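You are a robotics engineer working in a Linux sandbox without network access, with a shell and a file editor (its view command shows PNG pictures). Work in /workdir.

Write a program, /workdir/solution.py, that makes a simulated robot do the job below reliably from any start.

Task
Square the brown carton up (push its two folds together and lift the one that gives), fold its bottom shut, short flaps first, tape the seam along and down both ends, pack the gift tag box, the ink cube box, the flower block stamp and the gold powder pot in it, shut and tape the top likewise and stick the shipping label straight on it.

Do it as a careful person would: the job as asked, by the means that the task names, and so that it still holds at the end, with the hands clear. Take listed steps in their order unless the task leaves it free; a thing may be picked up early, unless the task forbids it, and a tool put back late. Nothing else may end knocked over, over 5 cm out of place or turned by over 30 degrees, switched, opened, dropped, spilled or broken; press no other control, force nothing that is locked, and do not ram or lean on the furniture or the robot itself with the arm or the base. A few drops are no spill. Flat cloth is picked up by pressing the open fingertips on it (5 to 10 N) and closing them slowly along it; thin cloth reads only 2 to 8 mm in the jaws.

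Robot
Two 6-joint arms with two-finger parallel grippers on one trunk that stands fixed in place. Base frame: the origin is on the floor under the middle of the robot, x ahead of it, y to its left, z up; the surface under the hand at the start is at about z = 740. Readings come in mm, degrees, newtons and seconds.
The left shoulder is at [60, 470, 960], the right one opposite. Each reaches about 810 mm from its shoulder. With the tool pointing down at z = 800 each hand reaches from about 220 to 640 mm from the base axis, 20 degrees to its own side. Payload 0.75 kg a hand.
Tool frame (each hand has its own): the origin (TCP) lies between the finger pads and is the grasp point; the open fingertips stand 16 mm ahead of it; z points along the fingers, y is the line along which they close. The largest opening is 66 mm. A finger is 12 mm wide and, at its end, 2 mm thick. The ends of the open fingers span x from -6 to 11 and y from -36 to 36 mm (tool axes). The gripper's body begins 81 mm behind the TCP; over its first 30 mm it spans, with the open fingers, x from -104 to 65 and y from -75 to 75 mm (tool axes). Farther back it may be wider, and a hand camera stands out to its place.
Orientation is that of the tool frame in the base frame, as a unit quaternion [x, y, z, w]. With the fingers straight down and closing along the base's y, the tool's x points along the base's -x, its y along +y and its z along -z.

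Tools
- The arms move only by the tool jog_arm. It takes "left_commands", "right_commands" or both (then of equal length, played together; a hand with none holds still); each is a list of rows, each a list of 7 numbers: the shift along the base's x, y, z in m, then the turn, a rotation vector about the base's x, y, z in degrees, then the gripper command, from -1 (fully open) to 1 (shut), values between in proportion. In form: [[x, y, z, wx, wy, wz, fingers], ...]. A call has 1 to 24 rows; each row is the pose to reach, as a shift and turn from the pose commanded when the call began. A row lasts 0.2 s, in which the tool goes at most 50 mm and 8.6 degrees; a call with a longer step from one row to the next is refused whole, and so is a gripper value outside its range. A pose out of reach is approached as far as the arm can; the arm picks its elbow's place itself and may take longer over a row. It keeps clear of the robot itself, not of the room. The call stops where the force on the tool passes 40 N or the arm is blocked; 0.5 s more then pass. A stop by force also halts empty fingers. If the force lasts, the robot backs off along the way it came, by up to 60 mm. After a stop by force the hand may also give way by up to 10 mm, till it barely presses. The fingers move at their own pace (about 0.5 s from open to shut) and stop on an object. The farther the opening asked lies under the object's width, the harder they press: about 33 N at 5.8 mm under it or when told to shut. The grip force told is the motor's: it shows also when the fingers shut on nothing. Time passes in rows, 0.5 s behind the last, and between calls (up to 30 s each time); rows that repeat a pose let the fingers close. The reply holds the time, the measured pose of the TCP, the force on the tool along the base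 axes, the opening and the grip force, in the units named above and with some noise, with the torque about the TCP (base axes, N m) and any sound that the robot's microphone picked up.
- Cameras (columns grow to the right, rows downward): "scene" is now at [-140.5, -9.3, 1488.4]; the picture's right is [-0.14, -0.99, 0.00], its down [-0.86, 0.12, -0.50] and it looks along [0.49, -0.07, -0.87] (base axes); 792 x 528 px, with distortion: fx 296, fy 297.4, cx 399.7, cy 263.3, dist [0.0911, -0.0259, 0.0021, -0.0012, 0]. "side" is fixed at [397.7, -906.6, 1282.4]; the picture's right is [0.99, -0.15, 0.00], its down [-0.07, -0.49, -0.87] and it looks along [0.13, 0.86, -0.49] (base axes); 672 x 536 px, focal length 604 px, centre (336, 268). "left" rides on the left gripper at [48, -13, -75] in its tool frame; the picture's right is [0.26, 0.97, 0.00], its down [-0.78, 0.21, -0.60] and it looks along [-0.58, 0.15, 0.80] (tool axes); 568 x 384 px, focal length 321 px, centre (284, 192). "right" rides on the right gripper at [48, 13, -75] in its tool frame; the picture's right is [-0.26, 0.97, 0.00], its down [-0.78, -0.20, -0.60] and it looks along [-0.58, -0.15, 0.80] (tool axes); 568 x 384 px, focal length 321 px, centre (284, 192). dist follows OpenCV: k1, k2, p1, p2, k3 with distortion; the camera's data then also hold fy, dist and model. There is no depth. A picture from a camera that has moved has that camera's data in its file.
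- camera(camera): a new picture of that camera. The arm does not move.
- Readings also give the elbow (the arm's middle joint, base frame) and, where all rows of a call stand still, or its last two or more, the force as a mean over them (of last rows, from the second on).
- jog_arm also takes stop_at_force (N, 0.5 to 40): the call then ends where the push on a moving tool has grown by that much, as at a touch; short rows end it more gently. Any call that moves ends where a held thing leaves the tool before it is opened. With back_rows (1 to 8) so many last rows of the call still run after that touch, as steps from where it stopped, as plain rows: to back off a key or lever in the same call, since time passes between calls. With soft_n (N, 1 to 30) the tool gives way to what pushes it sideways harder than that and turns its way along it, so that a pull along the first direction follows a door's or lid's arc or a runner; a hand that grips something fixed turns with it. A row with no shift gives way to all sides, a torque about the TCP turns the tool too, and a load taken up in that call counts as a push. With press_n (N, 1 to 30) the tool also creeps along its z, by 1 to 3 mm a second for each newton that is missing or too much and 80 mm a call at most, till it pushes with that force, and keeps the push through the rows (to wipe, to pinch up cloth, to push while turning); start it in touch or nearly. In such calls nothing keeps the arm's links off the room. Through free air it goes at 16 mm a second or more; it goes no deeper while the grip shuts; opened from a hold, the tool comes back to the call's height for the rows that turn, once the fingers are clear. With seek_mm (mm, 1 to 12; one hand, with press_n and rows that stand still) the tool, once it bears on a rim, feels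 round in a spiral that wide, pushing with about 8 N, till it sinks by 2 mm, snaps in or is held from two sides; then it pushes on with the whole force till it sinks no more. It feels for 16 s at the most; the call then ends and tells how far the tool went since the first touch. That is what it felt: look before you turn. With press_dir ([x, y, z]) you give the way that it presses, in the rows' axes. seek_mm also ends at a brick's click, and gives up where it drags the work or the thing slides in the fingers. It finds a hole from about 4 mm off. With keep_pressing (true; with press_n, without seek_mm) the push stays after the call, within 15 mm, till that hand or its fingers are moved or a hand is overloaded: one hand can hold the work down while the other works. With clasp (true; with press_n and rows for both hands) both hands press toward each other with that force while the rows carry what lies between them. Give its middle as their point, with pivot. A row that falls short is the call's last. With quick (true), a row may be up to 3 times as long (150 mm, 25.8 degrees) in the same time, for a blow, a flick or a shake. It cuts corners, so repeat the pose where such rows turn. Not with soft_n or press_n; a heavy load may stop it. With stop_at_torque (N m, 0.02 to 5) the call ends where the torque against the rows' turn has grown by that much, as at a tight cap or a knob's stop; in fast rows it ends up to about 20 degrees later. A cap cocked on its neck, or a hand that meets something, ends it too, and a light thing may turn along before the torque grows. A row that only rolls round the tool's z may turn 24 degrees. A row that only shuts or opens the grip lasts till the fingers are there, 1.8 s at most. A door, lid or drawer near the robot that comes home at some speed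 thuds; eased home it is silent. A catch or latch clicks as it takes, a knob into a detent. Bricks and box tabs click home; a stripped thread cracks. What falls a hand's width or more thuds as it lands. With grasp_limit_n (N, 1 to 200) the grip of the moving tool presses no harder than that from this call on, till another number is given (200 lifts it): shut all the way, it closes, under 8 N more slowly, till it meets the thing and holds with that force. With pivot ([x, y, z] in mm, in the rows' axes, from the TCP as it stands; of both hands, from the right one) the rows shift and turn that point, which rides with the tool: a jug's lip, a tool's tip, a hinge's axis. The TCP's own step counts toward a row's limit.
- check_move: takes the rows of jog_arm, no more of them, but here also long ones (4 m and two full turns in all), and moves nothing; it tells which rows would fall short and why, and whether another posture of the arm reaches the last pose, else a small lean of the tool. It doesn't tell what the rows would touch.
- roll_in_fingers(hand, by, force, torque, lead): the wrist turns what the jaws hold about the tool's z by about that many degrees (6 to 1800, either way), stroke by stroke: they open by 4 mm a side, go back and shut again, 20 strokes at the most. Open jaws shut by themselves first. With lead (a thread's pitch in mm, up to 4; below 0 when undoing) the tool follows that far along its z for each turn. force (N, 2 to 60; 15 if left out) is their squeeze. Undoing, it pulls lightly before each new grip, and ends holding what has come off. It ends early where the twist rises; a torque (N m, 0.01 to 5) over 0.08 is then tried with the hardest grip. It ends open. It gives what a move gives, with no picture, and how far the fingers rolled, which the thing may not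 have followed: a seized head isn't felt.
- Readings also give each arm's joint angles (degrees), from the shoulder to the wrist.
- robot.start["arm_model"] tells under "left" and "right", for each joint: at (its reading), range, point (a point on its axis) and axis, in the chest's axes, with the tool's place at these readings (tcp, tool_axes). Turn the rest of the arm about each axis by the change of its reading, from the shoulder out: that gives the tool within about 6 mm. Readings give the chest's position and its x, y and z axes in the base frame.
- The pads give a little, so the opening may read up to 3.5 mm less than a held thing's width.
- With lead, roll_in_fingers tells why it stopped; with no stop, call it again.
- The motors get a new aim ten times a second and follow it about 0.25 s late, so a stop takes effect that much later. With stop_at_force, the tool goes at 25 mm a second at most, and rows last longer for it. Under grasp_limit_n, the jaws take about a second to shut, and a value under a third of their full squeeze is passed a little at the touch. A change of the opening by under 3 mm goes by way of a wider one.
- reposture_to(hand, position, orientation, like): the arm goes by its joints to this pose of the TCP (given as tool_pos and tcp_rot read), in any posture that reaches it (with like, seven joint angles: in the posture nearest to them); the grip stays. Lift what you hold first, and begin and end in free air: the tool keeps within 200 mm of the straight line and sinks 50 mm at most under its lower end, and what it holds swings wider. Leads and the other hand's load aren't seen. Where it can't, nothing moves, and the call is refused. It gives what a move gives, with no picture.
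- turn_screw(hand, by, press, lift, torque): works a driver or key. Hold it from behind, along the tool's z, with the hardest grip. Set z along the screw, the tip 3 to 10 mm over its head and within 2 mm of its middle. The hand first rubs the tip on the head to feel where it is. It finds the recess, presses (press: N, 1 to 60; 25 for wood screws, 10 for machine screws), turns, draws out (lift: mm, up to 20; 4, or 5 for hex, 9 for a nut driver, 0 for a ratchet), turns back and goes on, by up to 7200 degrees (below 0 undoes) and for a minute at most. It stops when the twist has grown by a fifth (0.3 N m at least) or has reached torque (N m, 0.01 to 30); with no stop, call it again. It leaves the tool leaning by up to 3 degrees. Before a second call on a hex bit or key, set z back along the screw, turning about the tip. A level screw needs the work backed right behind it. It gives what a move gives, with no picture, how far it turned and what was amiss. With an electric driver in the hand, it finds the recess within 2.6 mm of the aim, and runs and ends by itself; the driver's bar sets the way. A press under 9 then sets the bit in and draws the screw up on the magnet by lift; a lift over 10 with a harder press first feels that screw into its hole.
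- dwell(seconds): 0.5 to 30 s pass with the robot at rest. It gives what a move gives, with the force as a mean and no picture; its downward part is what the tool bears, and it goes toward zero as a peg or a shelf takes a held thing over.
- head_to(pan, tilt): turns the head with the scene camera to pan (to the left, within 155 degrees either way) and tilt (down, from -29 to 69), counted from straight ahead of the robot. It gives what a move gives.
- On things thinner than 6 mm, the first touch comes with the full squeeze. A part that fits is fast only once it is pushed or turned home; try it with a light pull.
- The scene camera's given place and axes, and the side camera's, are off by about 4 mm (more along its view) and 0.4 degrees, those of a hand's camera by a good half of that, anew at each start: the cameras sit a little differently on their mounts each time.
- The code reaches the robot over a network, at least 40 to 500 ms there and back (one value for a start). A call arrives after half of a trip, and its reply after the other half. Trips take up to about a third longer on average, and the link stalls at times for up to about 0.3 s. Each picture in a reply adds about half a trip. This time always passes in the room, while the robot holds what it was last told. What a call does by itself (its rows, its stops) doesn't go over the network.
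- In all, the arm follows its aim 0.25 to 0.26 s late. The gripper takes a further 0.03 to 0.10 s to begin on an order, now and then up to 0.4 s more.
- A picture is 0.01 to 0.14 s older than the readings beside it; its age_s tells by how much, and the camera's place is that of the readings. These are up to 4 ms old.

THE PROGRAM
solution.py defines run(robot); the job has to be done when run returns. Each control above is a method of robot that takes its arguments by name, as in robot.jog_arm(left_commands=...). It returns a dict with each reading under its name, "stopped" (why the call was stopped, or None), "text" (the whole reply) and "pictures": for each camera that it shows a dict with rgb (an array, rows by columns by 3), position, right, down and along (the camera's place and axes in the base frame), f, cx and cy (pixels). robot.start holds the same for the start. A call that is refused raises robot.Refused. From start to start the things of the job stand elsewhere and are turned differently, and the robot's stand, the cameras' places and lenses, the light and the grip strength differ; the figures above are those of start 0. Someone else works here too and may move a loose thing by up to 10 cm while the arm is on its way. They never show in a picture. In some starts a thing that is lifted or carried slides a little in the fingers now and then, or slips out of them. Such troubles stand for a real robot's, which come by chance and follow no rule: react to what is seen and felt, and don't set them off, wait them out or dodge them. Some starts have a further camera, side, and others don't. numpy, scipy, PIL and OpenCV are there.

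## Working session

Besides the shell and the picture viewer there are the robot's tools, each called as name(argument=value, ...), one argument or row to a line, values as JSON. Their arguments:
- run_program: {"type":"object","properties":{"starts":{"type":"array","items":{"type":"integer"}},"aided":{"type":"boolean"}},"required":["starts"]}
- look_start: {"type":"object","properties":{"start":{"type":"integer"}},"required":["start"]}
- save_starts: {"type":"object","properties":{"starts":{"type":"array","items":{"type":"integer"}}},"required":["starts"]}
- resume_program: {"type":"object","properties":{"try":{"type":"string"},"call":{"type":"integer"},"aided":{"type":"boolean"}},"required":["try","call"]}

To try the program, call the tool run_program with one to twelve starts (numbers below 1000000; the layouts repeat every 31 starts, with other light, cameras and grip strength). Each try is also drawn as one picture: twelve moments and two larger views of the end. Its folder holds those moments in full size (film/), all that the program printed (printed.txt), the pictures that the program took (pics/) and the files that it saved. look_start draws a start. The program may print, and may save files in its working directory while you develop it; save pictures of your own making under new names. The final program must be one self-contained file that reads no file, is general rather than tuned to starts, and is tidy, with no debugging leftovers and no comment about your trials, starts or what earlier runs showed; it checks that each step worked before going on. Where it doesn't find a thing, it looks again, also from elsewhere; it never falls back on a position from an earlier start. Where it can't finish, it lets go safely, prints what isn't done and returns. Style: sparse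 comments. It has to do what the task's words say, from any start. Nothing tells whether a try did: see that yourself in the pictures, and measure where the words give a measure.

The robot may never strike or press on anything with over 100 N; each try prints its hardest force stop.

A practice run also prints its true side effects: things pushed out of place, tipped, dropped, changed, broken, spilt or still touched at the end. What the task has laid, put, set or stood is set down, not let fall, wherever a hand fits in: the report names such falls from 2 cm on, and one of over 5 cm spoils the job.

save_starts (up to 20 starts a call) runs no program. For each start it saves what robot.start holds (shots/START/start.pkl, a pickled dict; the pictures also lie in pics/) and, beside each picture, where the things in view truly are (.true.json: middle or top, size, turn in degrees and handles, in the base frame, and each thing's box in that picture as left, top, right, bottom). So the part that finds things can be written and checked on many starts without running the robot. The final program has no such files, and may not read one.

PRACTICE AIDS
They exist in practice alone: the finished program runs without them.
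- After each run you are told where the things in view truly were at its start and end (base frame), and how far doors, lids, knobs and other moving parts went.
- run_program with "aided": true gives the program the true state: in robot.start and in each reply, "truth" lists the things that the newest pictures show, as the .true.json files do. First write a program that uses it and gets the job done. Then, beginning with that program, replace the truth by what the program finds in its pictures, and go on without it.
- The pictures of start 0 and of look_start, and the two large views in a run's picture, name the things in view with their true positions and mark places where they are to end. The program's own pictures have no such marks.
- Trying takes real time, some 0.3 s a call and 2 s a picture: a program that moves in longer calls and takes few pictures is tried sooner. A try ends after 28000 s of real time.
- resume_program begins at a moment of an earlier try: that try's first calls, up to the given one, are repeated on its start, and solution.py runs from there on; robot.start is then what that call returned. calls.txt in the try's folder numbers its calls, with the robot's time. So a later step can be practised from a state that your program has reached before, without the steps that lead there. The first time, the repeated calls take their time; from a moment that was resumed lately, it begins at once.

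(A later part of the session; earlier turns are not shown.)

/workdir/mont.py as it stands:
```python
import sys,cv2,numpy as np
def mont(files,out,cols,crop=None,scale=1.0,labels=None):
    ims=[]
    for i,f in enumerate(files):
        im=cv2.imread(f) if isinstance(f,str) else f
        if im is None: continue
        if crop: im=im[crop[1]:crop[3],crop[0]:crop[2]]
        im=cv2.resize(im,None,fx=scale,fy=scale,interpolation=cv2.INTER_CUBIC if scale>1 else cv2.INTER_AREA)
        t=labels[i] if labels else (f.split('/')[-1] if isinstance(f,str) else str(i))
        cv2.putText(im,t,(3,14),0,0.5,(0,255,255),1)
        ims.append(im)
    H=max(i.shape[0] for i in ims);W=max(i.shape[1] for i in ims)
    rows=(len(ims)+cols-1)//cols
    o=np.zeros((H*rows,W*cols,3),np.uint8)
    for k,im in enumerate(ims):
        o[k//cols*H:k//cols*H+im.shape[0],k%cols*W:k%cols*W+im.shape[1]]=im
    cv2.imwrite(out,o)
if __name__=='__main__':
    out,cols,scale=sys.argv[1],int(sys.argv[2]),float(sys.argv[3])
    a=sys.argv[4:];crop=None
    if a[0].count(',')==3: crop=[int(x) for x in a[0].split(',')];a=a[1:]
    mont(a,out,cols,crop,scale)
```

```bash
cd /workdir; ls; ls dev src; cat src/a_core.py
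```

```text
build.py
dev
last.sh
mont.py
pics
runs
shots
solution.py
src
start0
v
dev:
cal1.pkl
cal2.pkl
devtools.py
e1.py
e10.py
e11.py
e12.py
e2.py
e3.py
e4.py
e5.py
e6.py
e7.py
e8.py
e9.py
fit1.py
fit2.py
fit3.py
fit4.py
geo.py
k1.py
k2.py
kin.py
lib0.py
lib1.py
matfit.py
off.py

src:
a_core.py
b_view.py
import copy

import cv2
import numpy as np
from scipy.spatial.transform import Rotation

TABLE = 740.0
HANDS = ("left", "right")
SIDE = {"left": -1, "right": 1}
OPEN, SHUT = -1.0, 1.0
EX, EY, EZ = np.eye(3)


class Failed(Exception):
    """A step could not be done."""


# ---------------------------------------------------------------- geometry

def vec(*v):
    return np.array(v, float)


def unit(v):
    return np.asarray(v, float) / np.linalg.norm(v)


def wrap(a, period=360.0):
    return (a + period / 2) % period - period / 2


def cos(a):
    return np.cos(np.radians(a))


def sin(a):
    return np.sin(np.radians(a))


def heading(v):
    return np.degrees(np.arctan2(v[1], v[0]))


def rx(a):
    c, s = cos(a), sin(a)
    return np.array([[1, 0, 0], [0, c, -s], [0, s, c]])


def ry(a):
    c, s = cos(a), sin(a)
    return np.array([[c, 0, s], [0, 1, 0], [-s, 0, c]])


def rz(a):
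    c, s = cos(a), sin(a)
    return np.array([[c, -s, 0], [s, c, 0], [0, 0, 1]])


def turn(v):
    return cv2.Rodrigues(np.radians(np.asarray(v, float)))[0]


def turn_of(R):
    return Rotation.from_matrix(R).as_rotvec(degrees=True)


def frame(z, y):
    """Tool axes with the fingers along z, closing as nearly as possible along y."""
    z = unit(z)
    y = unit(np.asarray(y, float) - z * np.dot(y, z))
    return np.column_stack([np.cross(y, z), y, z])


FLANGE = np.array([[0, 0, 1.0], [0, 1, 0], [-1, 0, 0]])


def aim(yaw, pitch=90.0, roll=0.0):
    """Tool axes that point towards yaw and down by pitch; at roll 0 the jaws close level."""
    return rz(yaw) @ ry(pitch) @ rx(roll) @ FLANGE


class Pose:
    """A rigid frame."""

    def __init__(self, p, R):
        self.p, self.R = np.asarray(p, float), np.asarray(R, float)

    def __call__(self, *local):
        return np.asarray(local[0] if len(local) == 1 else local, float) @ self.R.T + self.p

    def __matmul__(self, other):
        return Pose(self(other.p), self.R @ other.R)

    def __add__(self, shift):
        return Pose(self.p + shift, self.R)

    def __sub__(self, shift):
        return Pose(self.p - shift, self.R)

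    def inv(self):
        return Pose(-self.p @ self.R, self.R.T)

    def local(self, P):
        return (np.asarray(P, float) - self.p) @ self.R

    def ahead(self, d):
        return Pose(self.p + self.R[:, 2] * d, self.R)

    def turned(self, R, about):
        return Pose(about + R @ (self.p - about), R @ self.R)

    def towards(self, other, t):
        return Pose(self.p + (other.p - self.p) * t, turn(turn_of(other.R @ self.R.T) * t) @ self.R)

    def apart(self, other):
        return np.linalg.norm(other.p - self.p), np.linalg.norm(turn_of(other.R @ self.R.T))

    @property
    def yaw(self):
        return heading(self.R[:, 0])


def gauss_newton(residual, x, steps=6, robust=None, h=1e-3):
    """Least squares; robust gives a Cauchy scale per residual. Returns x, residuals, covariance."""
    x = np.array(x, float)
    for step in range(steps):
        e = residual(x)
        J = np.stack([(residual(x + d * h) - e) / h for d in np.eye(len(x))], 1)
        w = np.ones(len(e)) if robust is None else 1 / (1 + (e / (robust * (3 if step < steps // 3 else 1))) ** 2)
        H = J.T @ (J * w[:, None]) + 1e-9 * np.eye(len(x))
        x -= np.linalg.solve(H, J.T @ (w * e))
    return x, residual(x), np.linalg.inv(H)


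# ---------------------------------------------------------------- arms

SHOULDER = {"left": vec(60, 470, 960), "right": vec(60, -470, 960)}
UPPER_ARM, FOREARM, HAND = vec(59.55, 0, 300), 300.0, 200.0
Q_LOW, Q_HIGH = vec(-175, -104, 2, -175, -105, -175), vec(175, 70, 178, 175, 126, 175)
SAG = vec(0, 0.16, 0.09, 0.2, 0.4, 0.5)
FLEX = vec(0, 0, 0.02, 0.2, 0.1, 0.1)
FRICTION = vec(0.13, 0.52, 0.5, 0.2, 0.22, 0.3)
LOAD_FRICTION = vec(0, 0.076, 0, 0, 0, 0)


def chain(hand, q):
    """The tool's pose, the joints' axes and a point on each axis."""
    s, base = SIDE[hand], SHOULDER[hand]
    R0 = rz(s * q[0])
    elbow = base + R0 @ ry(q[1]) @ UPPER_ARM
    R2 = R0 @ ry(q[1] + q[2] - 90)
    wrist = elbow + R2[:, 0] * FOREARM
    R3 = R2 @ rx(s * q[3])
    R4 = R3 @ ry(q[4])
    axes = np.array([s * EZ, R0[:, 1], R0[:, 1], s * R2[:, 0], R3[:, 1], s * R4[:, 0]])
    points = np.array([base, base, elbow, wrist, wrist, wrist])
    return Pose(wrist + R4[:, 0] * HAND, R4 @ rx(s * q[5]) @ FLANGE), axes, points


def forward(hand, q):
    return chain(hand, q)[0]


def postures(hand, pose):
    """Both joint solutions for a pose (wrist bent down, bent up); none if it is too far."""
    s = SIDE[hand]
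    w = pose.p - pose.R[:, 2] * HAND - SHOULDER[hand]
    upper, offset = np.linalg.norm(UPPER_ARM), np.degrees(np.arctan2(UPPER_ARM[0], UPPER_ARM[2]))
    c = (w @ w - upper ** 2 - FOREARM ** 2) / (2 * upper * FOREARM)
    if abs(c) > 1:
        return []
    bend = np.degrees(np.arccos(c))
    q1 = heading([w[2], np.hypot(w[0], w[1])]) - heading([upper + FOREARM * c, FOREARM * sin(bend)]) - offset
    q2 = bend + offset
    M = (rz(heading(w)) @ ry(q1 + q2 - 90)).T @ pose.R @ FLANGE.T
    q3, q5 = heading([-M[2, 0], M[1, 0]]), heading([M[0, 2], M[0, 1]])
    q4 = np.degrees(np.arccos(np.clip(M[0, 0], -1, 1)))
    return [vec(s * heading(w), q1, q2, s * wrap(q3 + k), q4 * (-1 if k else 1), s * wrap(q5 + k)) for k in (0, 180)]


def room(q):
    """Degrees left to the nearest joint limit."""
    return min((q - Q_LOW).min(), (Q_HIGH - q).min())


def inverse(hand, pose, near=None):
    found = postures(hand, pose)
    if near is None:
        found = found[:1]
    if not found:
        return None
    q = found[0] if near is None else min(found, key=lambda q: np.abs(q - near).sum())
    return q if room(q) > 0 else None


def weight_torque(hand, q, load=None):
    """Gravity's torque on each joint; load is (kg, point in the tool frame)."""
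    tool, axes, points = chain(hand, q)
    base, elbow, wrist = points[0], points[2], points[3]
    masses = [(0.8, (base + 2 * elbow) / 3, 2), (0.4, 0.6 * elbow + 0.4 * wrist, 3),
              (0.4, 0.2 * elbow + 0.8 * wrist, 4), (0.9, tool(0, 0, -110), 6), (0.15, tool(-80, 0, -100), 6)]
    if load:
        masses.append((load[0], tool(load[1]), 6))
    torque = np.zeros(6)
    for kg, place, joints in masses:
        d = place - points[:joints]
        torque[:joints] += kg * 0.00981 * (d[:, 0] * axes[:joints, 1] - d[:, 1] * axes[:joints, 0])
    return torque


class Arm:
    """One arm's calibration, and the commands that make up for its sag and friction."""

    def __init__(self, hand, reading):
        self.hand = hand
        self.offset = np.zeros(6)
        self.mount = Pose(np.zeros(3), np.eye(3))
        self.load = None
        self.grip = OPEN
        self.way = np.zeros(6)
        self.trim = np.zeros(6)
        self.update(reading)
        self.command = self.read
        self.goal = self.q

    def update(self, reading):
        h = self.hand
        self.read = Pose(reading[h + "_tool_pos"], Rotation.from_quat(reading[h + "_tcp_rot"]).as_matrix())
        coarse = np.array(reading[h + "_joint angles"], float)[[0, 1, 3, 4, 5, 6]]
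        self.q_read = coarse
        self.width = reading[h + "_gripper_width"]
        self.force = np.array(reading[h + "_contact_force"], float)

    @property
    def q(self):
        return self.q_read + self.offset + FLEX * weight_torque(self.hand, self.q_read, self.load)

    @property
    def pose(self):
        """Where the tool truly is."""
        fine = forward(self.hand, self.q_read).inv() @ self.read
        return forward(self.hand, self.q) @ fine

    @property
    def target(self):
        """Where the tool was last meant to go."""
        return forward(self.hand, self.goal)

    def motor_angles(self, q, way):
        g = weight_torque(self.hand, q, self.load)
        return q - self.offset - (SAG + FLEX) * g + way * (FRICTION + LOAD_FRICTION * np.abs(g)) + self.trim

    def plan(self, qs):
        """The command poses and friction directions for a run of true joint angles."""
        way, before, out = self.way, self.goal, []
        for q in qs:
            way = np.clip(way + (q - before) / 0.08, -1, 1)
            out.append((forward(self.hand, self.motor_angles(q, way)), way))
            before = q
        return out


class Rig:
    """The robot in true coordinates."""

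    def __init__(self, robot):
        self.robot = robot
        self.arms = {h: Arm(h, robot.start) for h in HANDS}
        self.head = Pose(np.zeros(3), np.eye(3))
        self.mat = None

    def __getitem__(self, hand):
        return self.arms[hand]

    def call(self, name, **args):
        reply = getattr(self.robot, name)(**args)
        if "left_tool_pos" in reply:
            for arm in self.arms.values():
                arm.update(reply)
        return reply

    def look(self, name):
        view = View(self.call("camera", camera=name)["pictures"][name])
        view.name = name
        if name == "scene":
            view.pose = view.pose @ self.head
        else:
            arm = self[name]
            view.on_tool = arm.read.inv() @ view.pose
            view.pose = arm.pose @ view.on_tool @ arm.mount
        return view

    def move(self, *stops, speed=25.0, spin=6.0, hold=1, by_joints=False, **options):
        """Straight moves through stops, each {hand: pose or (pose, grip)}; mm and degrees a row."""
        hands = [h for h in HANDS if any(h in stop for stop in stops)]
        qs = {h: [self[h].goal] for h in hands}
        grips = {h: [self[h].grip] for h in hands}
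        for stop in stops:
            legs, rows = {}, 1
            for h in hands:
                pose, grip = stop[h] if isinstance(stop.get(h), tuple) else (stop.get(h), None)
                start = forward(h, qs[h][-1])
                legs[h] = (start, qs[h][-1], pose or start, grips[h][-1] if grip is None else grip)
                far, angle = start.apart(legs[h][2])
                rows = max(rows, far / speed, angle / spin)
                if by_joints:
                    rows = max(rows, np.abs(self.solve(h, legs[h][2], qs[h][-1]) - qs[h][-1]).max() / spin)
            rows = int(np.ceil(rows - 1e-3))
            for h, (start, q0, end, grip) in legs.items():
                for t in np.arange(1, rows + 1) / rows:
                    if by_joints:
                        qs[h].append(q0 + (self.solve(h, end, q0) - q0) * t)
                    else:
                        qs[h].append(self.solve(h, start.towards(end, t), qs[h][-1]))
                    grips[h].append(grip)
        return self.play({h: list(zip(qs[h][1:], grips[h][1:])) for h in hands}, hold, **options)

    @staticmethod
    def solve(hand, pose, near):
        q = inverse(hand, pose, near)
        if q is None:
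            raise Failed(f"the {hand} arm does not reach {np.round(pose.p)}")
        return q

    def play(self, tracks, hold, **options):
        """Sends rows of (true joint angles, grip). Returns why the robot stopped, if it did."""
        plans = {h: self[h].plan([q for q, _ in track]) for h, track in tracks.items()}
        rows, before = [], {h: self[h].command for h in tracks}
        for i in range(len(next(iter(tracks.values())))):
            steps = [before[h].apart(plans[h][i][0]) for h in tracks]
            parts = int(max(max(far / 49, angle / 8.4) for far, angle in steps)) + 1
            for t in np.arange(1, parts + 1) / parts:
                rows.append({h: (before[h].towards(plans[h][i][0], t), plans[h][i][1], *tracks[h][i]) for h in tracks})
            before = {h: plans[h][i][0] for h in tracks}
        rows += rows[-1:] * hold
        while rows:
            count = 0
            while count < min(24, len(rows)) and all(self[h].command.apart(rows[count][h][0])[1] < 170 for h in tracks):
                count += 1
            batch, rows = rows[:count], rows[count:]
            commands = {}
            for h in tracks:
                origin = self[h].command
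                commands[h + "_commands"] = [
                    [*map(float, (row[h][0].p - origin.p) / 1000), *map(float, turn_of(row[h][0].R @ origin.R.T)),
                     float(row[h][3])] for row in batch]
            reply = self.call("jog_arm", **commands, **options)
            for h in tracks:
                arm = self[h]
                arm.command, arm.way, arm.goal, arm.grip = batch[-1][h]
            if reply["stopped"]:
                for h in tracks:
                    arm = self[h]
                    arm.command, arm.goal, arm.way = arm.read, arm.q, np.zeros(6)
                return reply["stopped"]
        return None

    def go(self, hand, *poses, grip=None, **options):
        return self.move(*[{hand: (pose, grip)} for pose in poses], **options)

    def jaws(self, hand, grip, rows=3, **options):
        return self.move({hand: (None, grip)}, hold=rows, **options)

    def settle(self, *hands, within=2.0, tries=2):
        """In free air, takes out what is left between where the hands are and where they should be."""
        for _ in range(tries):
            off = [h for h in hands if self[h].pose.apart(self[h].target)[0] > within]
            if not off:
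                break
            for h in off:
                arm = self[h]
                error = arm.goal - arm.q
                back = (error * arm.way < 0) & (np.abs(error) > 0.15)
                arm.trim = np.clip(arm.trim + 0.7 * error, -2.5, 2.5)
                arm.way = np.where(back, 0.7 * np.sign(error), arm.way)
            self.play({h: [(self[h].goal, self[h].grip)] for h in off}, 1)

    def swing(self, hand, pose, near=None):
        """Goes by the joints, in free air."""
        arm = self[hand]
        q = self.solve(hand, pose, near)
        arm.trim = np.zeros(6)
        way = np.clip(q - arm.q, -1, 1)
        motors = arm.motor_angles(q, way)
        command = forward(hand, motors)
        reply = self.call("reposture_to", hand=hand, position=list(map(float, command.p)),
                          orientation=list(map(float, Rotation.from_matrix(command.R).as_quat())),
                          like=list(map(float, np.insert(motors, 2, 0))))
        arm.command, arm.goal, arm.way = command, q, way
        return reply["stopped"]


def opening(mm):
    """The gripper command for an opening."""
    return float(np.clip(1 - mm / 33.0, -1, 1))
```

```bash
cd /workdir; cat src/b_view.py; cat dev/devtools.py; cat build.py; cat last.sh
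```

```text
# ---------------------------------------------------------------- pictures

class View:
    """A picture with its camera."""

    def __init__(self, picture):
        self.rgb = np.asarray(picture["rgb"])
        u, _, v = np.linalg.svd(np.column_stack([picture["right"], picture["down"], picture["along"]]))
        self.pose = Pose(picture["position"], u @ v)
        self.focal = vec(picture["f"], picture.get("fy", picture["f"]))
        self.centre = vec(picture["cx"], picture["cy"]) - 0.5
        self.lens = np.array(picture.get("dist", np.zeros(5)), float)
        self.smooth = cv2.GaussianBlur(self.rgb.astype(np.float32), (0, 0), 0.7)
        r, g, _ = cv2.split(self.smooth)
        self.green = (g - r) / (g + r + 12)

    def project(self, P):
        q = self.pose.local(P)
        depth = np.maximum(q[..., 2], 1e-3)
        x, y = np.clip(q[..., 0] / depth, -1.8, 1.8), np.clip(q[..., 1] / depth, -1.8, 1.8)
        k1, k2, p1, p2, k3 = self.lens
        r = x * x + y * y
        gain = 1 + r * (k1 + r * (k2 + r * k3))
        bent = [x * gain + 2 * p1 * x * y + p2 * (r + 2 * x * x), y * gain + p1 * (r + 2 * y * y) + 2 * p2 * x * y]
        return np.stack(bent, -1) * self.focal + self.centre

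    def local_rays(self, uv):
        uv = np.asarray(uv, float)
        if not uv.size:
            return np.zeros((0, 3))
        flat = cv2.undistortPoints(((uv - self.centre) / self.focal).reshape(-1, 1, 2), np.eye(3), self.lens)
        return np.concatenate([flat.reshape(uv.shape), np.ones(uv.shape[:-1] + (1,))], -1)

    def hit(self, uv, z):
        """Where the pixels' rays meet the height z."""
        d = self.local_rays(uv) @ self.pose.R.T
        return self.pose.p + d * ((z - self.pose.p[2]) / d[..., 2])[..., None]

    def sample(self, image, P):
        """The image's values at a 2-D array of points; NaN outside."""
        uv = self.project(P).astype(np.float32)
        return cv2.remap(image, uv[..., 0], uv[..., 1], cv2.INTER_LINEAR, borderValue=(np.nan,) * 3)


def grid(plane, xs, ys):
    X, Y = np.meshgrid(xs, ys, indexing="ij")
    return plane(np.stack([X, Y, np.zeros_like(X)], -1))


def blobs(mask, least):
    """The pixel lists (row, column) of the mask's regions, largest first."""
    count, labels, stats, _ = cv2.connectedComponentsWithStats(mask.astype(np.uint8), connectivity=4)
    order = sorted(range(1, count), key=lambda i: -stats[i, cv2.CC_STAT_AREA])
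    return [np.argwhere(labels == i) for i in order if stats[i, cv2.CC_STAT_AREA] >= least]


def disc(size):
    return cv2.getStructuringElement(cv2.MORPH_ELLIPSE, (size, size))


# ---------------------------------------------------------------- calibration on the cutting mat

MAT = vec(180, 220)


def mat_marks(kind):
    """Points on the mat's rim or grid lines, and the lines' normals."""
    points, normals = [], []
    for axis in (0, 1):
        across, along = np.eye(3)[axis], np.eye(3)[1 - axis]
        if kind == "rim":
            places, step = (-MAT[axis], MAT[axis]), 4.0
        else:
            pitch = 50 if kind == "heavy" else 10
            places, step = [c for c in range(10 - int(MAT[axis]), int(MAT[axis]), 10) if c % pitch == 0], 10.0
        for c in places:
            for t in np.arange(15 - MAT[1 - axis], MAT[1 - axis] - 14, step):
                points.append(across * c + along * t)
                normals.append(across * (np.sign(c) if kind == "rim" else 1))
    return np.array(points), np.array(normals)


MAT_MARKS = {kind: mat_marks(kind) for kind in ("rim", "heavy", "thin")}


def find_marks(view, kind, reach):
    """With the view's pose in the mat's frame: rays to the marks found, their lines and pixels per mm."""
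    P, N = MAT_MARKS[kind]
    uv = view.project(P)
    seen = (view.pose.local(P)[:, 2] > 30) & (uv > -40).all(1) & (uv < np.add(view.rgb.shape[1::-1], 40)).all(1)
    if not seen.any():
        return np.zeros((0, 3)), np.zeros((0, 3)), np.zeros((0, 3)), np.zeros(0)
    P, N = P[seen], N[seen]
    T = np.cross(N, EZ)
    half, step = max(3, round(3 * view.pose.p[2] / view.focal[0])), 0.5 if reach > 5 else 0.25
    t, k = np.arange(-reach - half, reach + half + 0.01, step), int(half / step)
    X = P[:, None] + N[:, None] * t[None, :, None]
    green = view.sample(view.green, X)
    if kind == "rim":
        total = np.cumsum(np.clip(np.nan_to_num(green) / 0.1, -1, 1), 1)
        score = (2 * total[:, k:-k] - total[:, :-2 * k] - total[:, 2 * k:]) / (2 * k)
        found = score.max(1) > 0.55
        slope = np.nan_to_num(np.gradient(view.sample(view.smooth[..., 0] - view.smooth[..., 1], X), axis=1))
        weight = np.clip(slope[:, k:-k], 0, None) ** 2
    else:
        light = np.log(1 + sum(view.sample(view.smooth[..., 1], X + T[:, None] * s) for s in (-2.5, 0, 2.5)))
        score = np.nan_to_num(light[:, k:-k] - np.maximum(light[:, :-2 * k], light[:, 2 * k:]), nan=-1)
        score[~((green[:, :-2 * k] > 0.06) & (green[:, 2 * k:] > 0.06))] = -1
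        found = score.max(1) > (0.12 if kind == "heavy" else 0.035)
        weight = np.clip(score - 0.5 * score.max(1, keepdims=True), 0, None)
    weight = weight * (np.abs(np.arange(score.shape[1]) - score.argmax(1)[:, None]) <= 0.7 * k)
    Q = P + N * ((weight * t[k:-k]).sum(1) / (weight.sum(1) + 1e-9))[:, None]
    uv = view.project(Q)
    a, b = view.project(Q + T) - uv, view.project(Q + N) - uv
    scale = np.abs(a[:, 0] * b[:, 1] - a[:, 1] * b[:, 0]) / (np.linalg.norm(a, axis=1) + 1e-9)
    if kind == "thin":
        found &= scale > 0.6
    return view.local_rays(uv[found]), P[found], N[found], scale[found]


def mark_errors(camera, marks):
    rays, P, N, scale = marks
    d = rays @ camera.R.T
    return ((camera.p - d * (camera.p[2] / d[:, 2])[:, None] - P) * N).sum(1) * scale


def nudge(x):
    return Pose(x[:3], turn(x[3:6]))


def register(view, mat, stages):
    """Aligns a picture with the mat, coarse to fine. Returns the marks and the camera in the mat's frame."""
    view = copy.copy(view)
    view.pose = start = mat.inv() @ view.pose
    x = np.zeros(6)
    for kinds, tolerance, (mm, degrees) in stages:
        marks = [np.concatenate(part) for part in zip(*[find_marks(view, *kind) for kind in kinds])]
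        if len(marks[0]) < 30:
            return None
        x, e, _ = gauss_newton(lambda x: np.r_[mark_errors(start @ nudge(x), marks), x[:3] / mm, x[3:] / degrees],
                               x, 8, np.r_[np.full(len(marks[0]), tolerance), np.full(6, 1e3)])
        view.pose = start @ nudge(x)
    good = np.abs(e[:-6]) < 0.6
    if good.sum() < 100 or np.median(np.abs(e[:-6])) > 0.25:
        return None
    return [part[good] for part in marks], view.pose


SCENE_STAGES = [([("rim", 25)], 3, (1, 0.2)), ([("rim", 10)], 1, (2, 0.3)), ([("rim", 5)], 0.5, (8, 0.8))]
HAND_STAGES = [([("rim", 35)], 4, (0.7, 0.2)), ([("rim", 12)], 1.5, (0.7, 0.2)),
               ([("rim", 8), ("heavy", 8)], 1.5, (10, 3)), ([("rim", 5), ("heavy", 5)], 1.5, (10, 3)),
               ([("rim", 3), ("thin", 3)], 0.5, (30, 10)), ([("rim", 3), ("thin", 2)], 0.5, (30, 10))]


def find_mat(view):
    """The mat's frame: the place where a green rectangle of its size has the best rim."""
    xs, ys = np.arange(100, 850, 4.0), np.arange(-500, 600, 4.0)
    green = np.clip(np.nan_to_num(view.sample(view.green, grid(Pose(EZ * TABLE, np.eye(3)), xs, ys))) / 0.1, -1, 1)
    X, Y = np.meshgrid(np.arange(-260, 261, 4.0), np.arange(-280, 281, 4.0), indexing="ij")
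    best = (0, None)
    for yaw in np.arange(-12, 12.1, 1.5):
        out = np.maximum(np.abs(X * cos(yaw) + Y * sin(yaw)) - MAT[0], np.abs(Y * cos(yaw) - X * sin(yaw)) - MAT[1])
        kernel = (-np.sign(out) * (np.abs(out) < 16)).astype(np.float32)
        score = cv2.filter2D(green, -1, kernel / np.abs(kernel).sum(), borderType=cv2.BORDER_CONSTANT)
        i, j = np.unravel_index(score.argmax(), score.shape)
        if score[i, j] > best[0]:
            best = (score[i, j], Pose((xs[i], ys[j], TABLE), rz(yaw)))
    return best[1] if best[0] > 0.4 else None


class Calibration:
    """Joint offsets, camera mounts and the mat's place, fitted to all pictures of the mat at once."""

    SPREAD = np.r_[10, 10, 1.5, np.tile(np.r_[[1.5] * 6, [2.0] * 3, [0.25] * 3], 2), 3, 3, 5, [0.4] * 3]

    def __init__(self, rig, scene, mat):
        self.rig, self.scene, self.mat = rig, scene.pose, mat
        self.shots, self.x = [], np.zeros(len(self.SPREAD))

    def add(self, view):
        found = register(view, self.rig.mat, SCENE_STAGES if view.name == "scene" else HAND_STAGES)
        if found is None:
            return False
        marks, camera = found
        _, _, covariance = gauss_newton(lambda x: mark_errors(camera @ nudge(x), marks) / 0.5, np.zeros(6), 1)
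        floor = np.diag(np.r_[[0.3] * 3, [0.08] * 3] ** 2) * (0.05 if view.name == "scene" else 1)
        shot = {"name": view.name, "camera": camera, "weight": np.linalg.cholesky(np.linalg.inv(covariance + floor)).T}
        if view.name != "scene":
            arm = self.rig[view.name]
            shot["q"] = arm.q - arm.offset
            shot["on_tool"] = forward(view.name, arm.q_read).inv() @ arm.read @ view.on_tool
        self.shots.append(shot)
        self.fit()
        return True

    def unpack(self, x):
        arms = {h: (x[3 + 12 * i:9 + 12 * i], nudge(x[9 + 12 * i:])) for i, h in enumerate(HANDS)}
        return Pose(self.mat.p + vec(x[0], x[1], 0), rz(x[2]) @ self.mat.R), arms, nudge(x[27:])

    def errors(self, x):
        mat, arms, head = self.unpack(x)
        out = []
        for shot in self.shots:
            name = shot["name"]
            if name == "scene":
                camera = self.scene @ head
            else:
                camera = forward(name, shot["q"] + arms[name][0]) @ shot["on_tool"] @ arms[name][1]
            miss = (mat @ shot["camera"]).inv() @ camera
            out.append(shot["weight"] @ np.r_[miss.p, np.degrees(cv2.Rodrigues(miss.R)[0].ravel())])
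        return np.array(out)

    def fit(self):
        robust = np.r_[np.full(6 * len(self.shots), 3.0), np.full(len(self.x), 1e3)]
        self.x = gauss_newton(lambda x: np.r_[self.errors(x).ravel(), x / self.SPREAD], self.x, 3, robust)[0]
        self.rig.mat, arms, self.rig.head = self.unpack(self.x)
        for h in HANDS:
            self.rig[h].offset, self.rig[h].mount = arms[h]

    def count(self, name):
        fits = np.linalg.norm(self.errors(self.x), axis=1) < 8
        return sum(ok and shot["name"] == name for ok, shot in zip(fits, self.shots))


def rest_pose(hand):
    return Pose((330, -SIDE[hand] * 520, 1060), aim(0))


def survey_pose(hand, spot, yaw, pitch, roll, distance):
    """The tool pose whose camera sees spot between the fingers; angles as for the right hand."""
    s = SIDE[hand]
    R = aim(s * yaw, pitch, s * roll)
    return Pose(spot - R @ (unit([-0.4, -0.1 * s, 0.9]) * distance + vec(48, 13 * s, -75)), R)


SURVEY = [((-130, -170), 20, 95, 0, 330), ((-130, -170), 50, 80, 100, 300), ((130, -170), 30, 80, -90, 310),
          ((-110, 150), 65, 55, 150, 330), ((130, -170), 80, 30, 160, 300), ((-130, -170), 100, 55, 80, 280),
          ((-130, -170), 0, 60, -110, 290), ((130, 150), 45, 60, 0, 380), ((130, -170), 40, 75, 20, 300),
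          ((-130, -170), 60, 60, -150, 300)]


def calibrate(rig):
    rig.move({h: rest_pose(h) for h in HANDS}, speed=45)
    for pan, tilt in ((2, 50), (-10, 45), (15, 55)):
        rig.call("head_to", pan=pan, tilt=tilt)
        scene = rig.look("scene")
        rig.mat = find_mat(scene)
        if rig.mat is not None:
            fit = Calibration(rig, scene, rig.mat)
            if fit.add(scene):
                break
    else:
        raise Failed("the cutting mat was not found")
    for hand in HANDS:
        for (x, y), *angles in SURVEY:
            pose = survey_pose(hand, rig.mat(x, SIDE[hand] * y, 0), *angles)
            if fit.count(hand) < 6 and inverse(hand, pose) is not None:
                rig.swing(hand, pose)
                fit.add(rig.look(hand))
        rig.swing(hand, rest_pose(hand))
        if fit.count(hand) < 3:
            raise Failed(f"the {hand} arm could not be calibrated")
    return fit


# ---- development only
import pickle, json, time, base64, traceback
np.set_printoptions(precision=1, suppress=True, linewidth=170)
_T0 = time.time()
class DEV: calls=0; t=0; truth={}; n=0; robot=None
def log(*a):
    with open('log.txt', 'a') as f: print(f'[{DEV.calls} {DEV.t:.0f}s]', *a, file=f)
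_call = Rig.call
def _dcall(self, name, **args):
    try: r = _call(self, name, **args)
    except Exception as e:
        log('REFUSED', name, e); raise
    if name != 'check_move': DEV.calls += 1
    DEV.t = r.get('t', DEV.t)
    if r.get('truth') is not None: DEV.truth = {t['name'].replace('brown carton ', ''): t for t in r['truth']}
    if name != 'camera':
        for l in r['text'].split('\n'):
            k = l.split(':')[0]
            if not (k.startswith(('left_', 'right_', 'chest', 'head pan')) or k == 't' or 'joints allow' in k): log('  text:', l[:260])
    return r
Rig.call = _dcall
_look = Rig.look
def _dlook(self, name):
    v = _look(self, name); w = copy.copy(v); del w.smooth, w.green
    d = dict(w.__dict__); d['pose'] = (v.pose.p, v.pose.R); d.pop('on_tool', None); d['truth'] = DEV.truth
    d['arms'] = {h: (self[h].pose.p, self[h].pose.R, self[h].width, self[h].q) for h in HANDS}
    if self.mat is not None: d['mat'] = (self.mat.p, self.mat.R)
    pickle.dump(d, open(f'v{DEV.calls:03d}_{name}.pkl', 'wb')); cv2.imwrite(f'v{DEV.calls:03d}_{name}.jpg', v.rgb[:, :, ::-1], [1, 92])
    return v
Rig.look = _dlook
def side(rig):
    try: p = rig.call('camera', camera='side')['pictures']['side']
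    except Exception: return
    cv2.imwrite(f'v{DEV.calls:03d}_side.jpg', p['rgb'][:, :, ::-1], [1, 92])
def st(rig, h):
    a = rig[h]; return f"{h[0]} p{a.pose.p} err{a.pose.p-a.target.p} {turn_of(a.pose.R@a.target.R.T)} F{a.force} w{a.width}"
def tr(*names):
    out = []
    for n, t in DEV.truth.items():
        if names and not any(k in n for k in names): continue
        out.append(f"{n}={t['now']:.0f}" if 'now' in t else f"{n}@{t.get('centre', t.get('top'))} y{t.get('yaw')} t{t.get('tilt')}")
    return '; '.join(out)
def enc(o):
    if isinstance(o, np.ndarray): return {'__a': o.tolist()}
    if isinstance(o, (np.floating, np.integer, np.bool_)): return o.item()
    if isinstance(o, dict): return {'__d': [[k, enc(v)] for k, v in o.items()]}
    if isinstance(o, tuple): return {'__t': [enc(v) for v in o]}
    if isinstance(o, list): return [enc(v) for v in o]
    if o is DEV.robot: return {'__r': 0}
    if isinstance(o, View): return None
    if hasattr(o, '__dict__'): return {'__o': type(o).__name__, 'v': enc(o.__dict__)}
    return o
def dec(o):
    if isinstance(o, list): return [dec(v) for v in o]
    if not isinstance(o, dict): return o
    if '__a' in o: return np.array(o['__a'])
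    if '__d' in o: return {k: dec(v) for k, v in o['__d']}
    if '__t' in o: return tuple(dec(v) for v in o['__t'])
    if '__r' in o: return DEV.robot
    x = object.__new__(globals()[o['__o']]); x.__dict__.update(dec(o['v'])); return x
def ckpt(name, state):
    json.dump({'calls': DEV.calls, 't': DEV.t, 'state': enc(state)}, open(f'ck_{name}.json', 'w')); log('CKPT', name, 'real', round(time.time() - _T0))
def restore(robot):
    DEV.robot = robot
    if RESUME is None: return None
    r = json.loads(RESUME); DEV.calls, DEV.t = r['calls'], r['t']; return dec(r['state'])
def tip(p,R): return Pose(vec(*p)-R@vec(2.5,0,16),R)
ROLLER_=vec(230,-37,0)
def gunpose(roller,az,e):
    R=rz(az)@ry(e)@rx(90); return Pose(vec(*roller)-R@ROLLER_,R)
def gun(): return str([(n,t.get('centre'),t.get('yaw'),t.get('tilt'),t.get('handles'),t.get('size')) for n,t in DEV.truth.items() if 'tape' in n])
def truegun():
    t=DEV.truth['teal tape gun']; return vec(*t['handles'][0]),vec(*t['centre']),t['yaw'],t['tilt']
import sys,glob,json
# build.py exp.py [run ckpt] | final
src=''.join(open(f).read() for f in sorted(glob.glob('/workdir/src/*.py')))
if sys.argv[1]=='final': out=src.rstrip()+'\n'
else:
    res=None
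    if len(sys.argv)>2:
        d=glob.glob(f'/workdir/runs/{sys.argv[2]}*')[0]; res=open(f'{d}/ck_{sys.argv[3]}.json').read(); j=json.loads(res)
        print('try',d.split('/')[-1],'call',j['calls'],'t',j['t'],[l.strip() for l in open(d+'/calls.txt') if l.split()[0]==str(j['calls'])])
    out=src+f'RESUME={res!r}\n'+open('/workdir/dev/devtools.py').read()+open(f'/workdir/dev/{sys.argv[1]}.py').read()
compile(out,'s','exec'); open('/workdir/solution.py','w').write(out)
#!/bin/bash
# last.sh [cols scale crop] : log and side montage of newest run
D=$(ls -d /workdir/runs/* | tail -1); echo $D $(date +%T); cut -c1-${W:-260} $D/log.txt; tail -12 $D/printed.txt 2>/dev/null
F=$(ls $D/v*_${CAM:-side}.jpg 2>/dev/null); [ -n "$F" ] && python3 /workdir/mont.py /workdir/v/a.png ${1:-4} ${2:-0.8} $3 $F
```

```bash
cd /workdir; cat dev/e12.py; cat dev/e10.py | head -60; ls runs; ls start0 start0/pics; cat dev/off.py; cat mont.py
```

```text
def shot(rig,*k):
    side(rig); log(tr('left wall','brown','left bottom','front bottom','back bottom'),'|',st(rig,'left')[24:],'|',st(rig,'right')[24:])
def run(robot):
    S=restore(robot); rig=S['rig']
    X=452; hy=33; W=40
    def arc(a,push,pitch,up=0):
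        R=aim(90,pitch,90); c=vec(X,hy-150*cos(a)+push+W/sin(pitch),748+150*sin(a)+up)
        return Pose(c-R@vec(2.5,W/2,16),R)
    rig.go('right',arc(90,-6,45,-14),speed=5); shot(rig)
    L=rig['left'].target
    rig.go('left',L+vec(0,40,10),L+vec(0,80,110),speed=15); shot(rig)
    t=DEV.truth['left bottom flap']; h=vec(*t['pivot']); log(t); h[2]=825
    at=lambda a,r,yaw: tip(h+vec(-r*cos(a)-3*sin(a),-r*sin(a)+3*cos(a),0),aim(yaw,25))
    rig.go('left',at(-30,45,-70)+EZ*40,at(-30,45,-70),grip=SHUT,speed=20); shot(rig)
    rig.go('left',at(0,45,-70),at(20,45,-65),at(45,45,-55),speed=10); shot(rig)
    rig.go('left',at(70,45,-45),at(92,45,-40),speed=10); shot(rig); rig.look('scene')
    ckpt('in',S)
    rig.go('left',*[at(a,45,y) for a,y in ((70,-45),(45,-55),(20,-65),(-10,-70))],speed=10); shot(rig)
    rig.call('dwell',seconds=10); shot(rig)
    rig.go('left',*[at(a,45,y) for a,y in ((20,-65),(45,-55),(70,-45),(100,-40))],speed=10); shot(rig)
    rig.go('right',arc(88,-10,45,5),arc(80,-10,45,10),arc(80,-10,45,10).ahead(-60),speed=5); shot(rig)
    ckpt('lock',S)
    rig.go('left',at(80,45,-45),speed=5); shot(rig)
    rig.go('left',at(50,45,-55),speed=5); shot(rig)
    rig.call('dwell',seconds=10); shot(rig)
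def run(robot):
    S=restore(robot); rig=S['rig']; a=rig['right']; hold=S['hold']
    az=-25; s=rz(az)[:,0]; P=vec(500,0,753+12)
    T=lambda p,e: gunpose(p,az,e)@hold
    def shot():
        side(rig); rig.look('left'); g=a.pose@hold.inv(); log(gun()[18:],'exp',g.p,g(93.5,17.5,0),g(ROLLER_),tr('brown')[:50],st(rig,'right')[24:])
    rig.go('left',Pose((450,150,800),aim(-95,8,90)))
    rig.go('right',T(P-EZ*25,60),speed=6,hold=8); shot()
    rig.go('right',T(P-EZ*25-s*80,60),speed=5); shot()
    rig.go('right',T(P-EZ*25-s*20,60),speed=5); shot()
    rig.go('right',T(P-EZ*15-s*20,30),speed=15,hold=8)
    rig.go('right',T(P-EZ*15-s*80,30),speed=5); shot()
    rig.go('right',T(P-EZ*20-s*20,85),speed=15,hold=8)
    rig.go('right',T(P-EZ*20-s*80,85),speed=5); shot()
    rig.go('right',T(P+EZ*25-s*60,50),speed=15); shot()
002_start1
004_start0
005_start0
005_start22
006_start22
007_start22
008_start22
009_start22
010_start22
011_start22
012_start22
013_start22
014_start22
015_start22
016_start22
017_start22
018_start22
019_start22
020_start22
021_start22
start0:
pics

start0/pics:
000_left.json
000_left.png
000_right.json
000_right.png
000_scene.json
000_scene.png
000_side.json
000_side.png
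import glob,pickle,sys,json
exec(''.join(open(f).read() for f in sorted(glob.glob('/workdir/src/*.py'))))
np.set_printoptions(precision=1,suppress=True,linewidth=170)
def loadv(f):
    d=pickle.load(open(f,'rb')); v=object.__new__(View); v.__dict__.update(d); v.pose=Pose(*d['pose'])
    v.smooth=cv2.GaussianBlur(v.rgb.astype(np.float32),(0,0),0.7); r,g,_=cv2.split(v.smooth); v.green=(g-r)/(g+r+12)
    if 'mat' in d: v.mat=Pose(*d['mat'])
    return v
import sys,cv2,numpy as np
def mont(files,out,cols,crop=None,scale=1.0,labels=None):
    ims=[]
    for i,f in enumerate(files):
        im=cv2.imread(f) if isinstance(f,str) else f
        if im is None: continue
        if crop: im=im[crop[1]:crop[3],crop[0]:crop[2]]
        im=cv2.resize(im,None,fx=scale,fy=scale,interpolation=cv2.INTER_CUBIC if scale>1 else cv2.INTER_AREA)
        t=labels[i] if labels else (f.split('/')[-1] if isinstance(f,str) else str(i))
        cv2.putText(im,t,(3,14),0,0.5,(0,255,255),1)
        ims.append(im)
    H=max(i.shape[0] for i in ims);W=max(i.shape[1] for i in ims)
    rows=(len(ims)+cols-1)//cols
    o=np.zeros((H*rows,W*cols,3),np.uint8)
    for k,im in enumerate(ims):
        o[k//cols*H:k//cols*H+im.shape[0],k%cols*W:k%cols*W+im.shape[1]]=im
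    cv2.imwrite(out,o)
if __name__=='__main__':
    out,cols,scale=sys.argv[1],int(sys.argv[2]),float(sys.argv[3])
    a=sys.argv[4:];crop=None
    if a[0].count(',')==3: crop=[int(x) for x in a[0].split(',')];a=a[1:]
    mont(a,out,cols,crop,scale)
```

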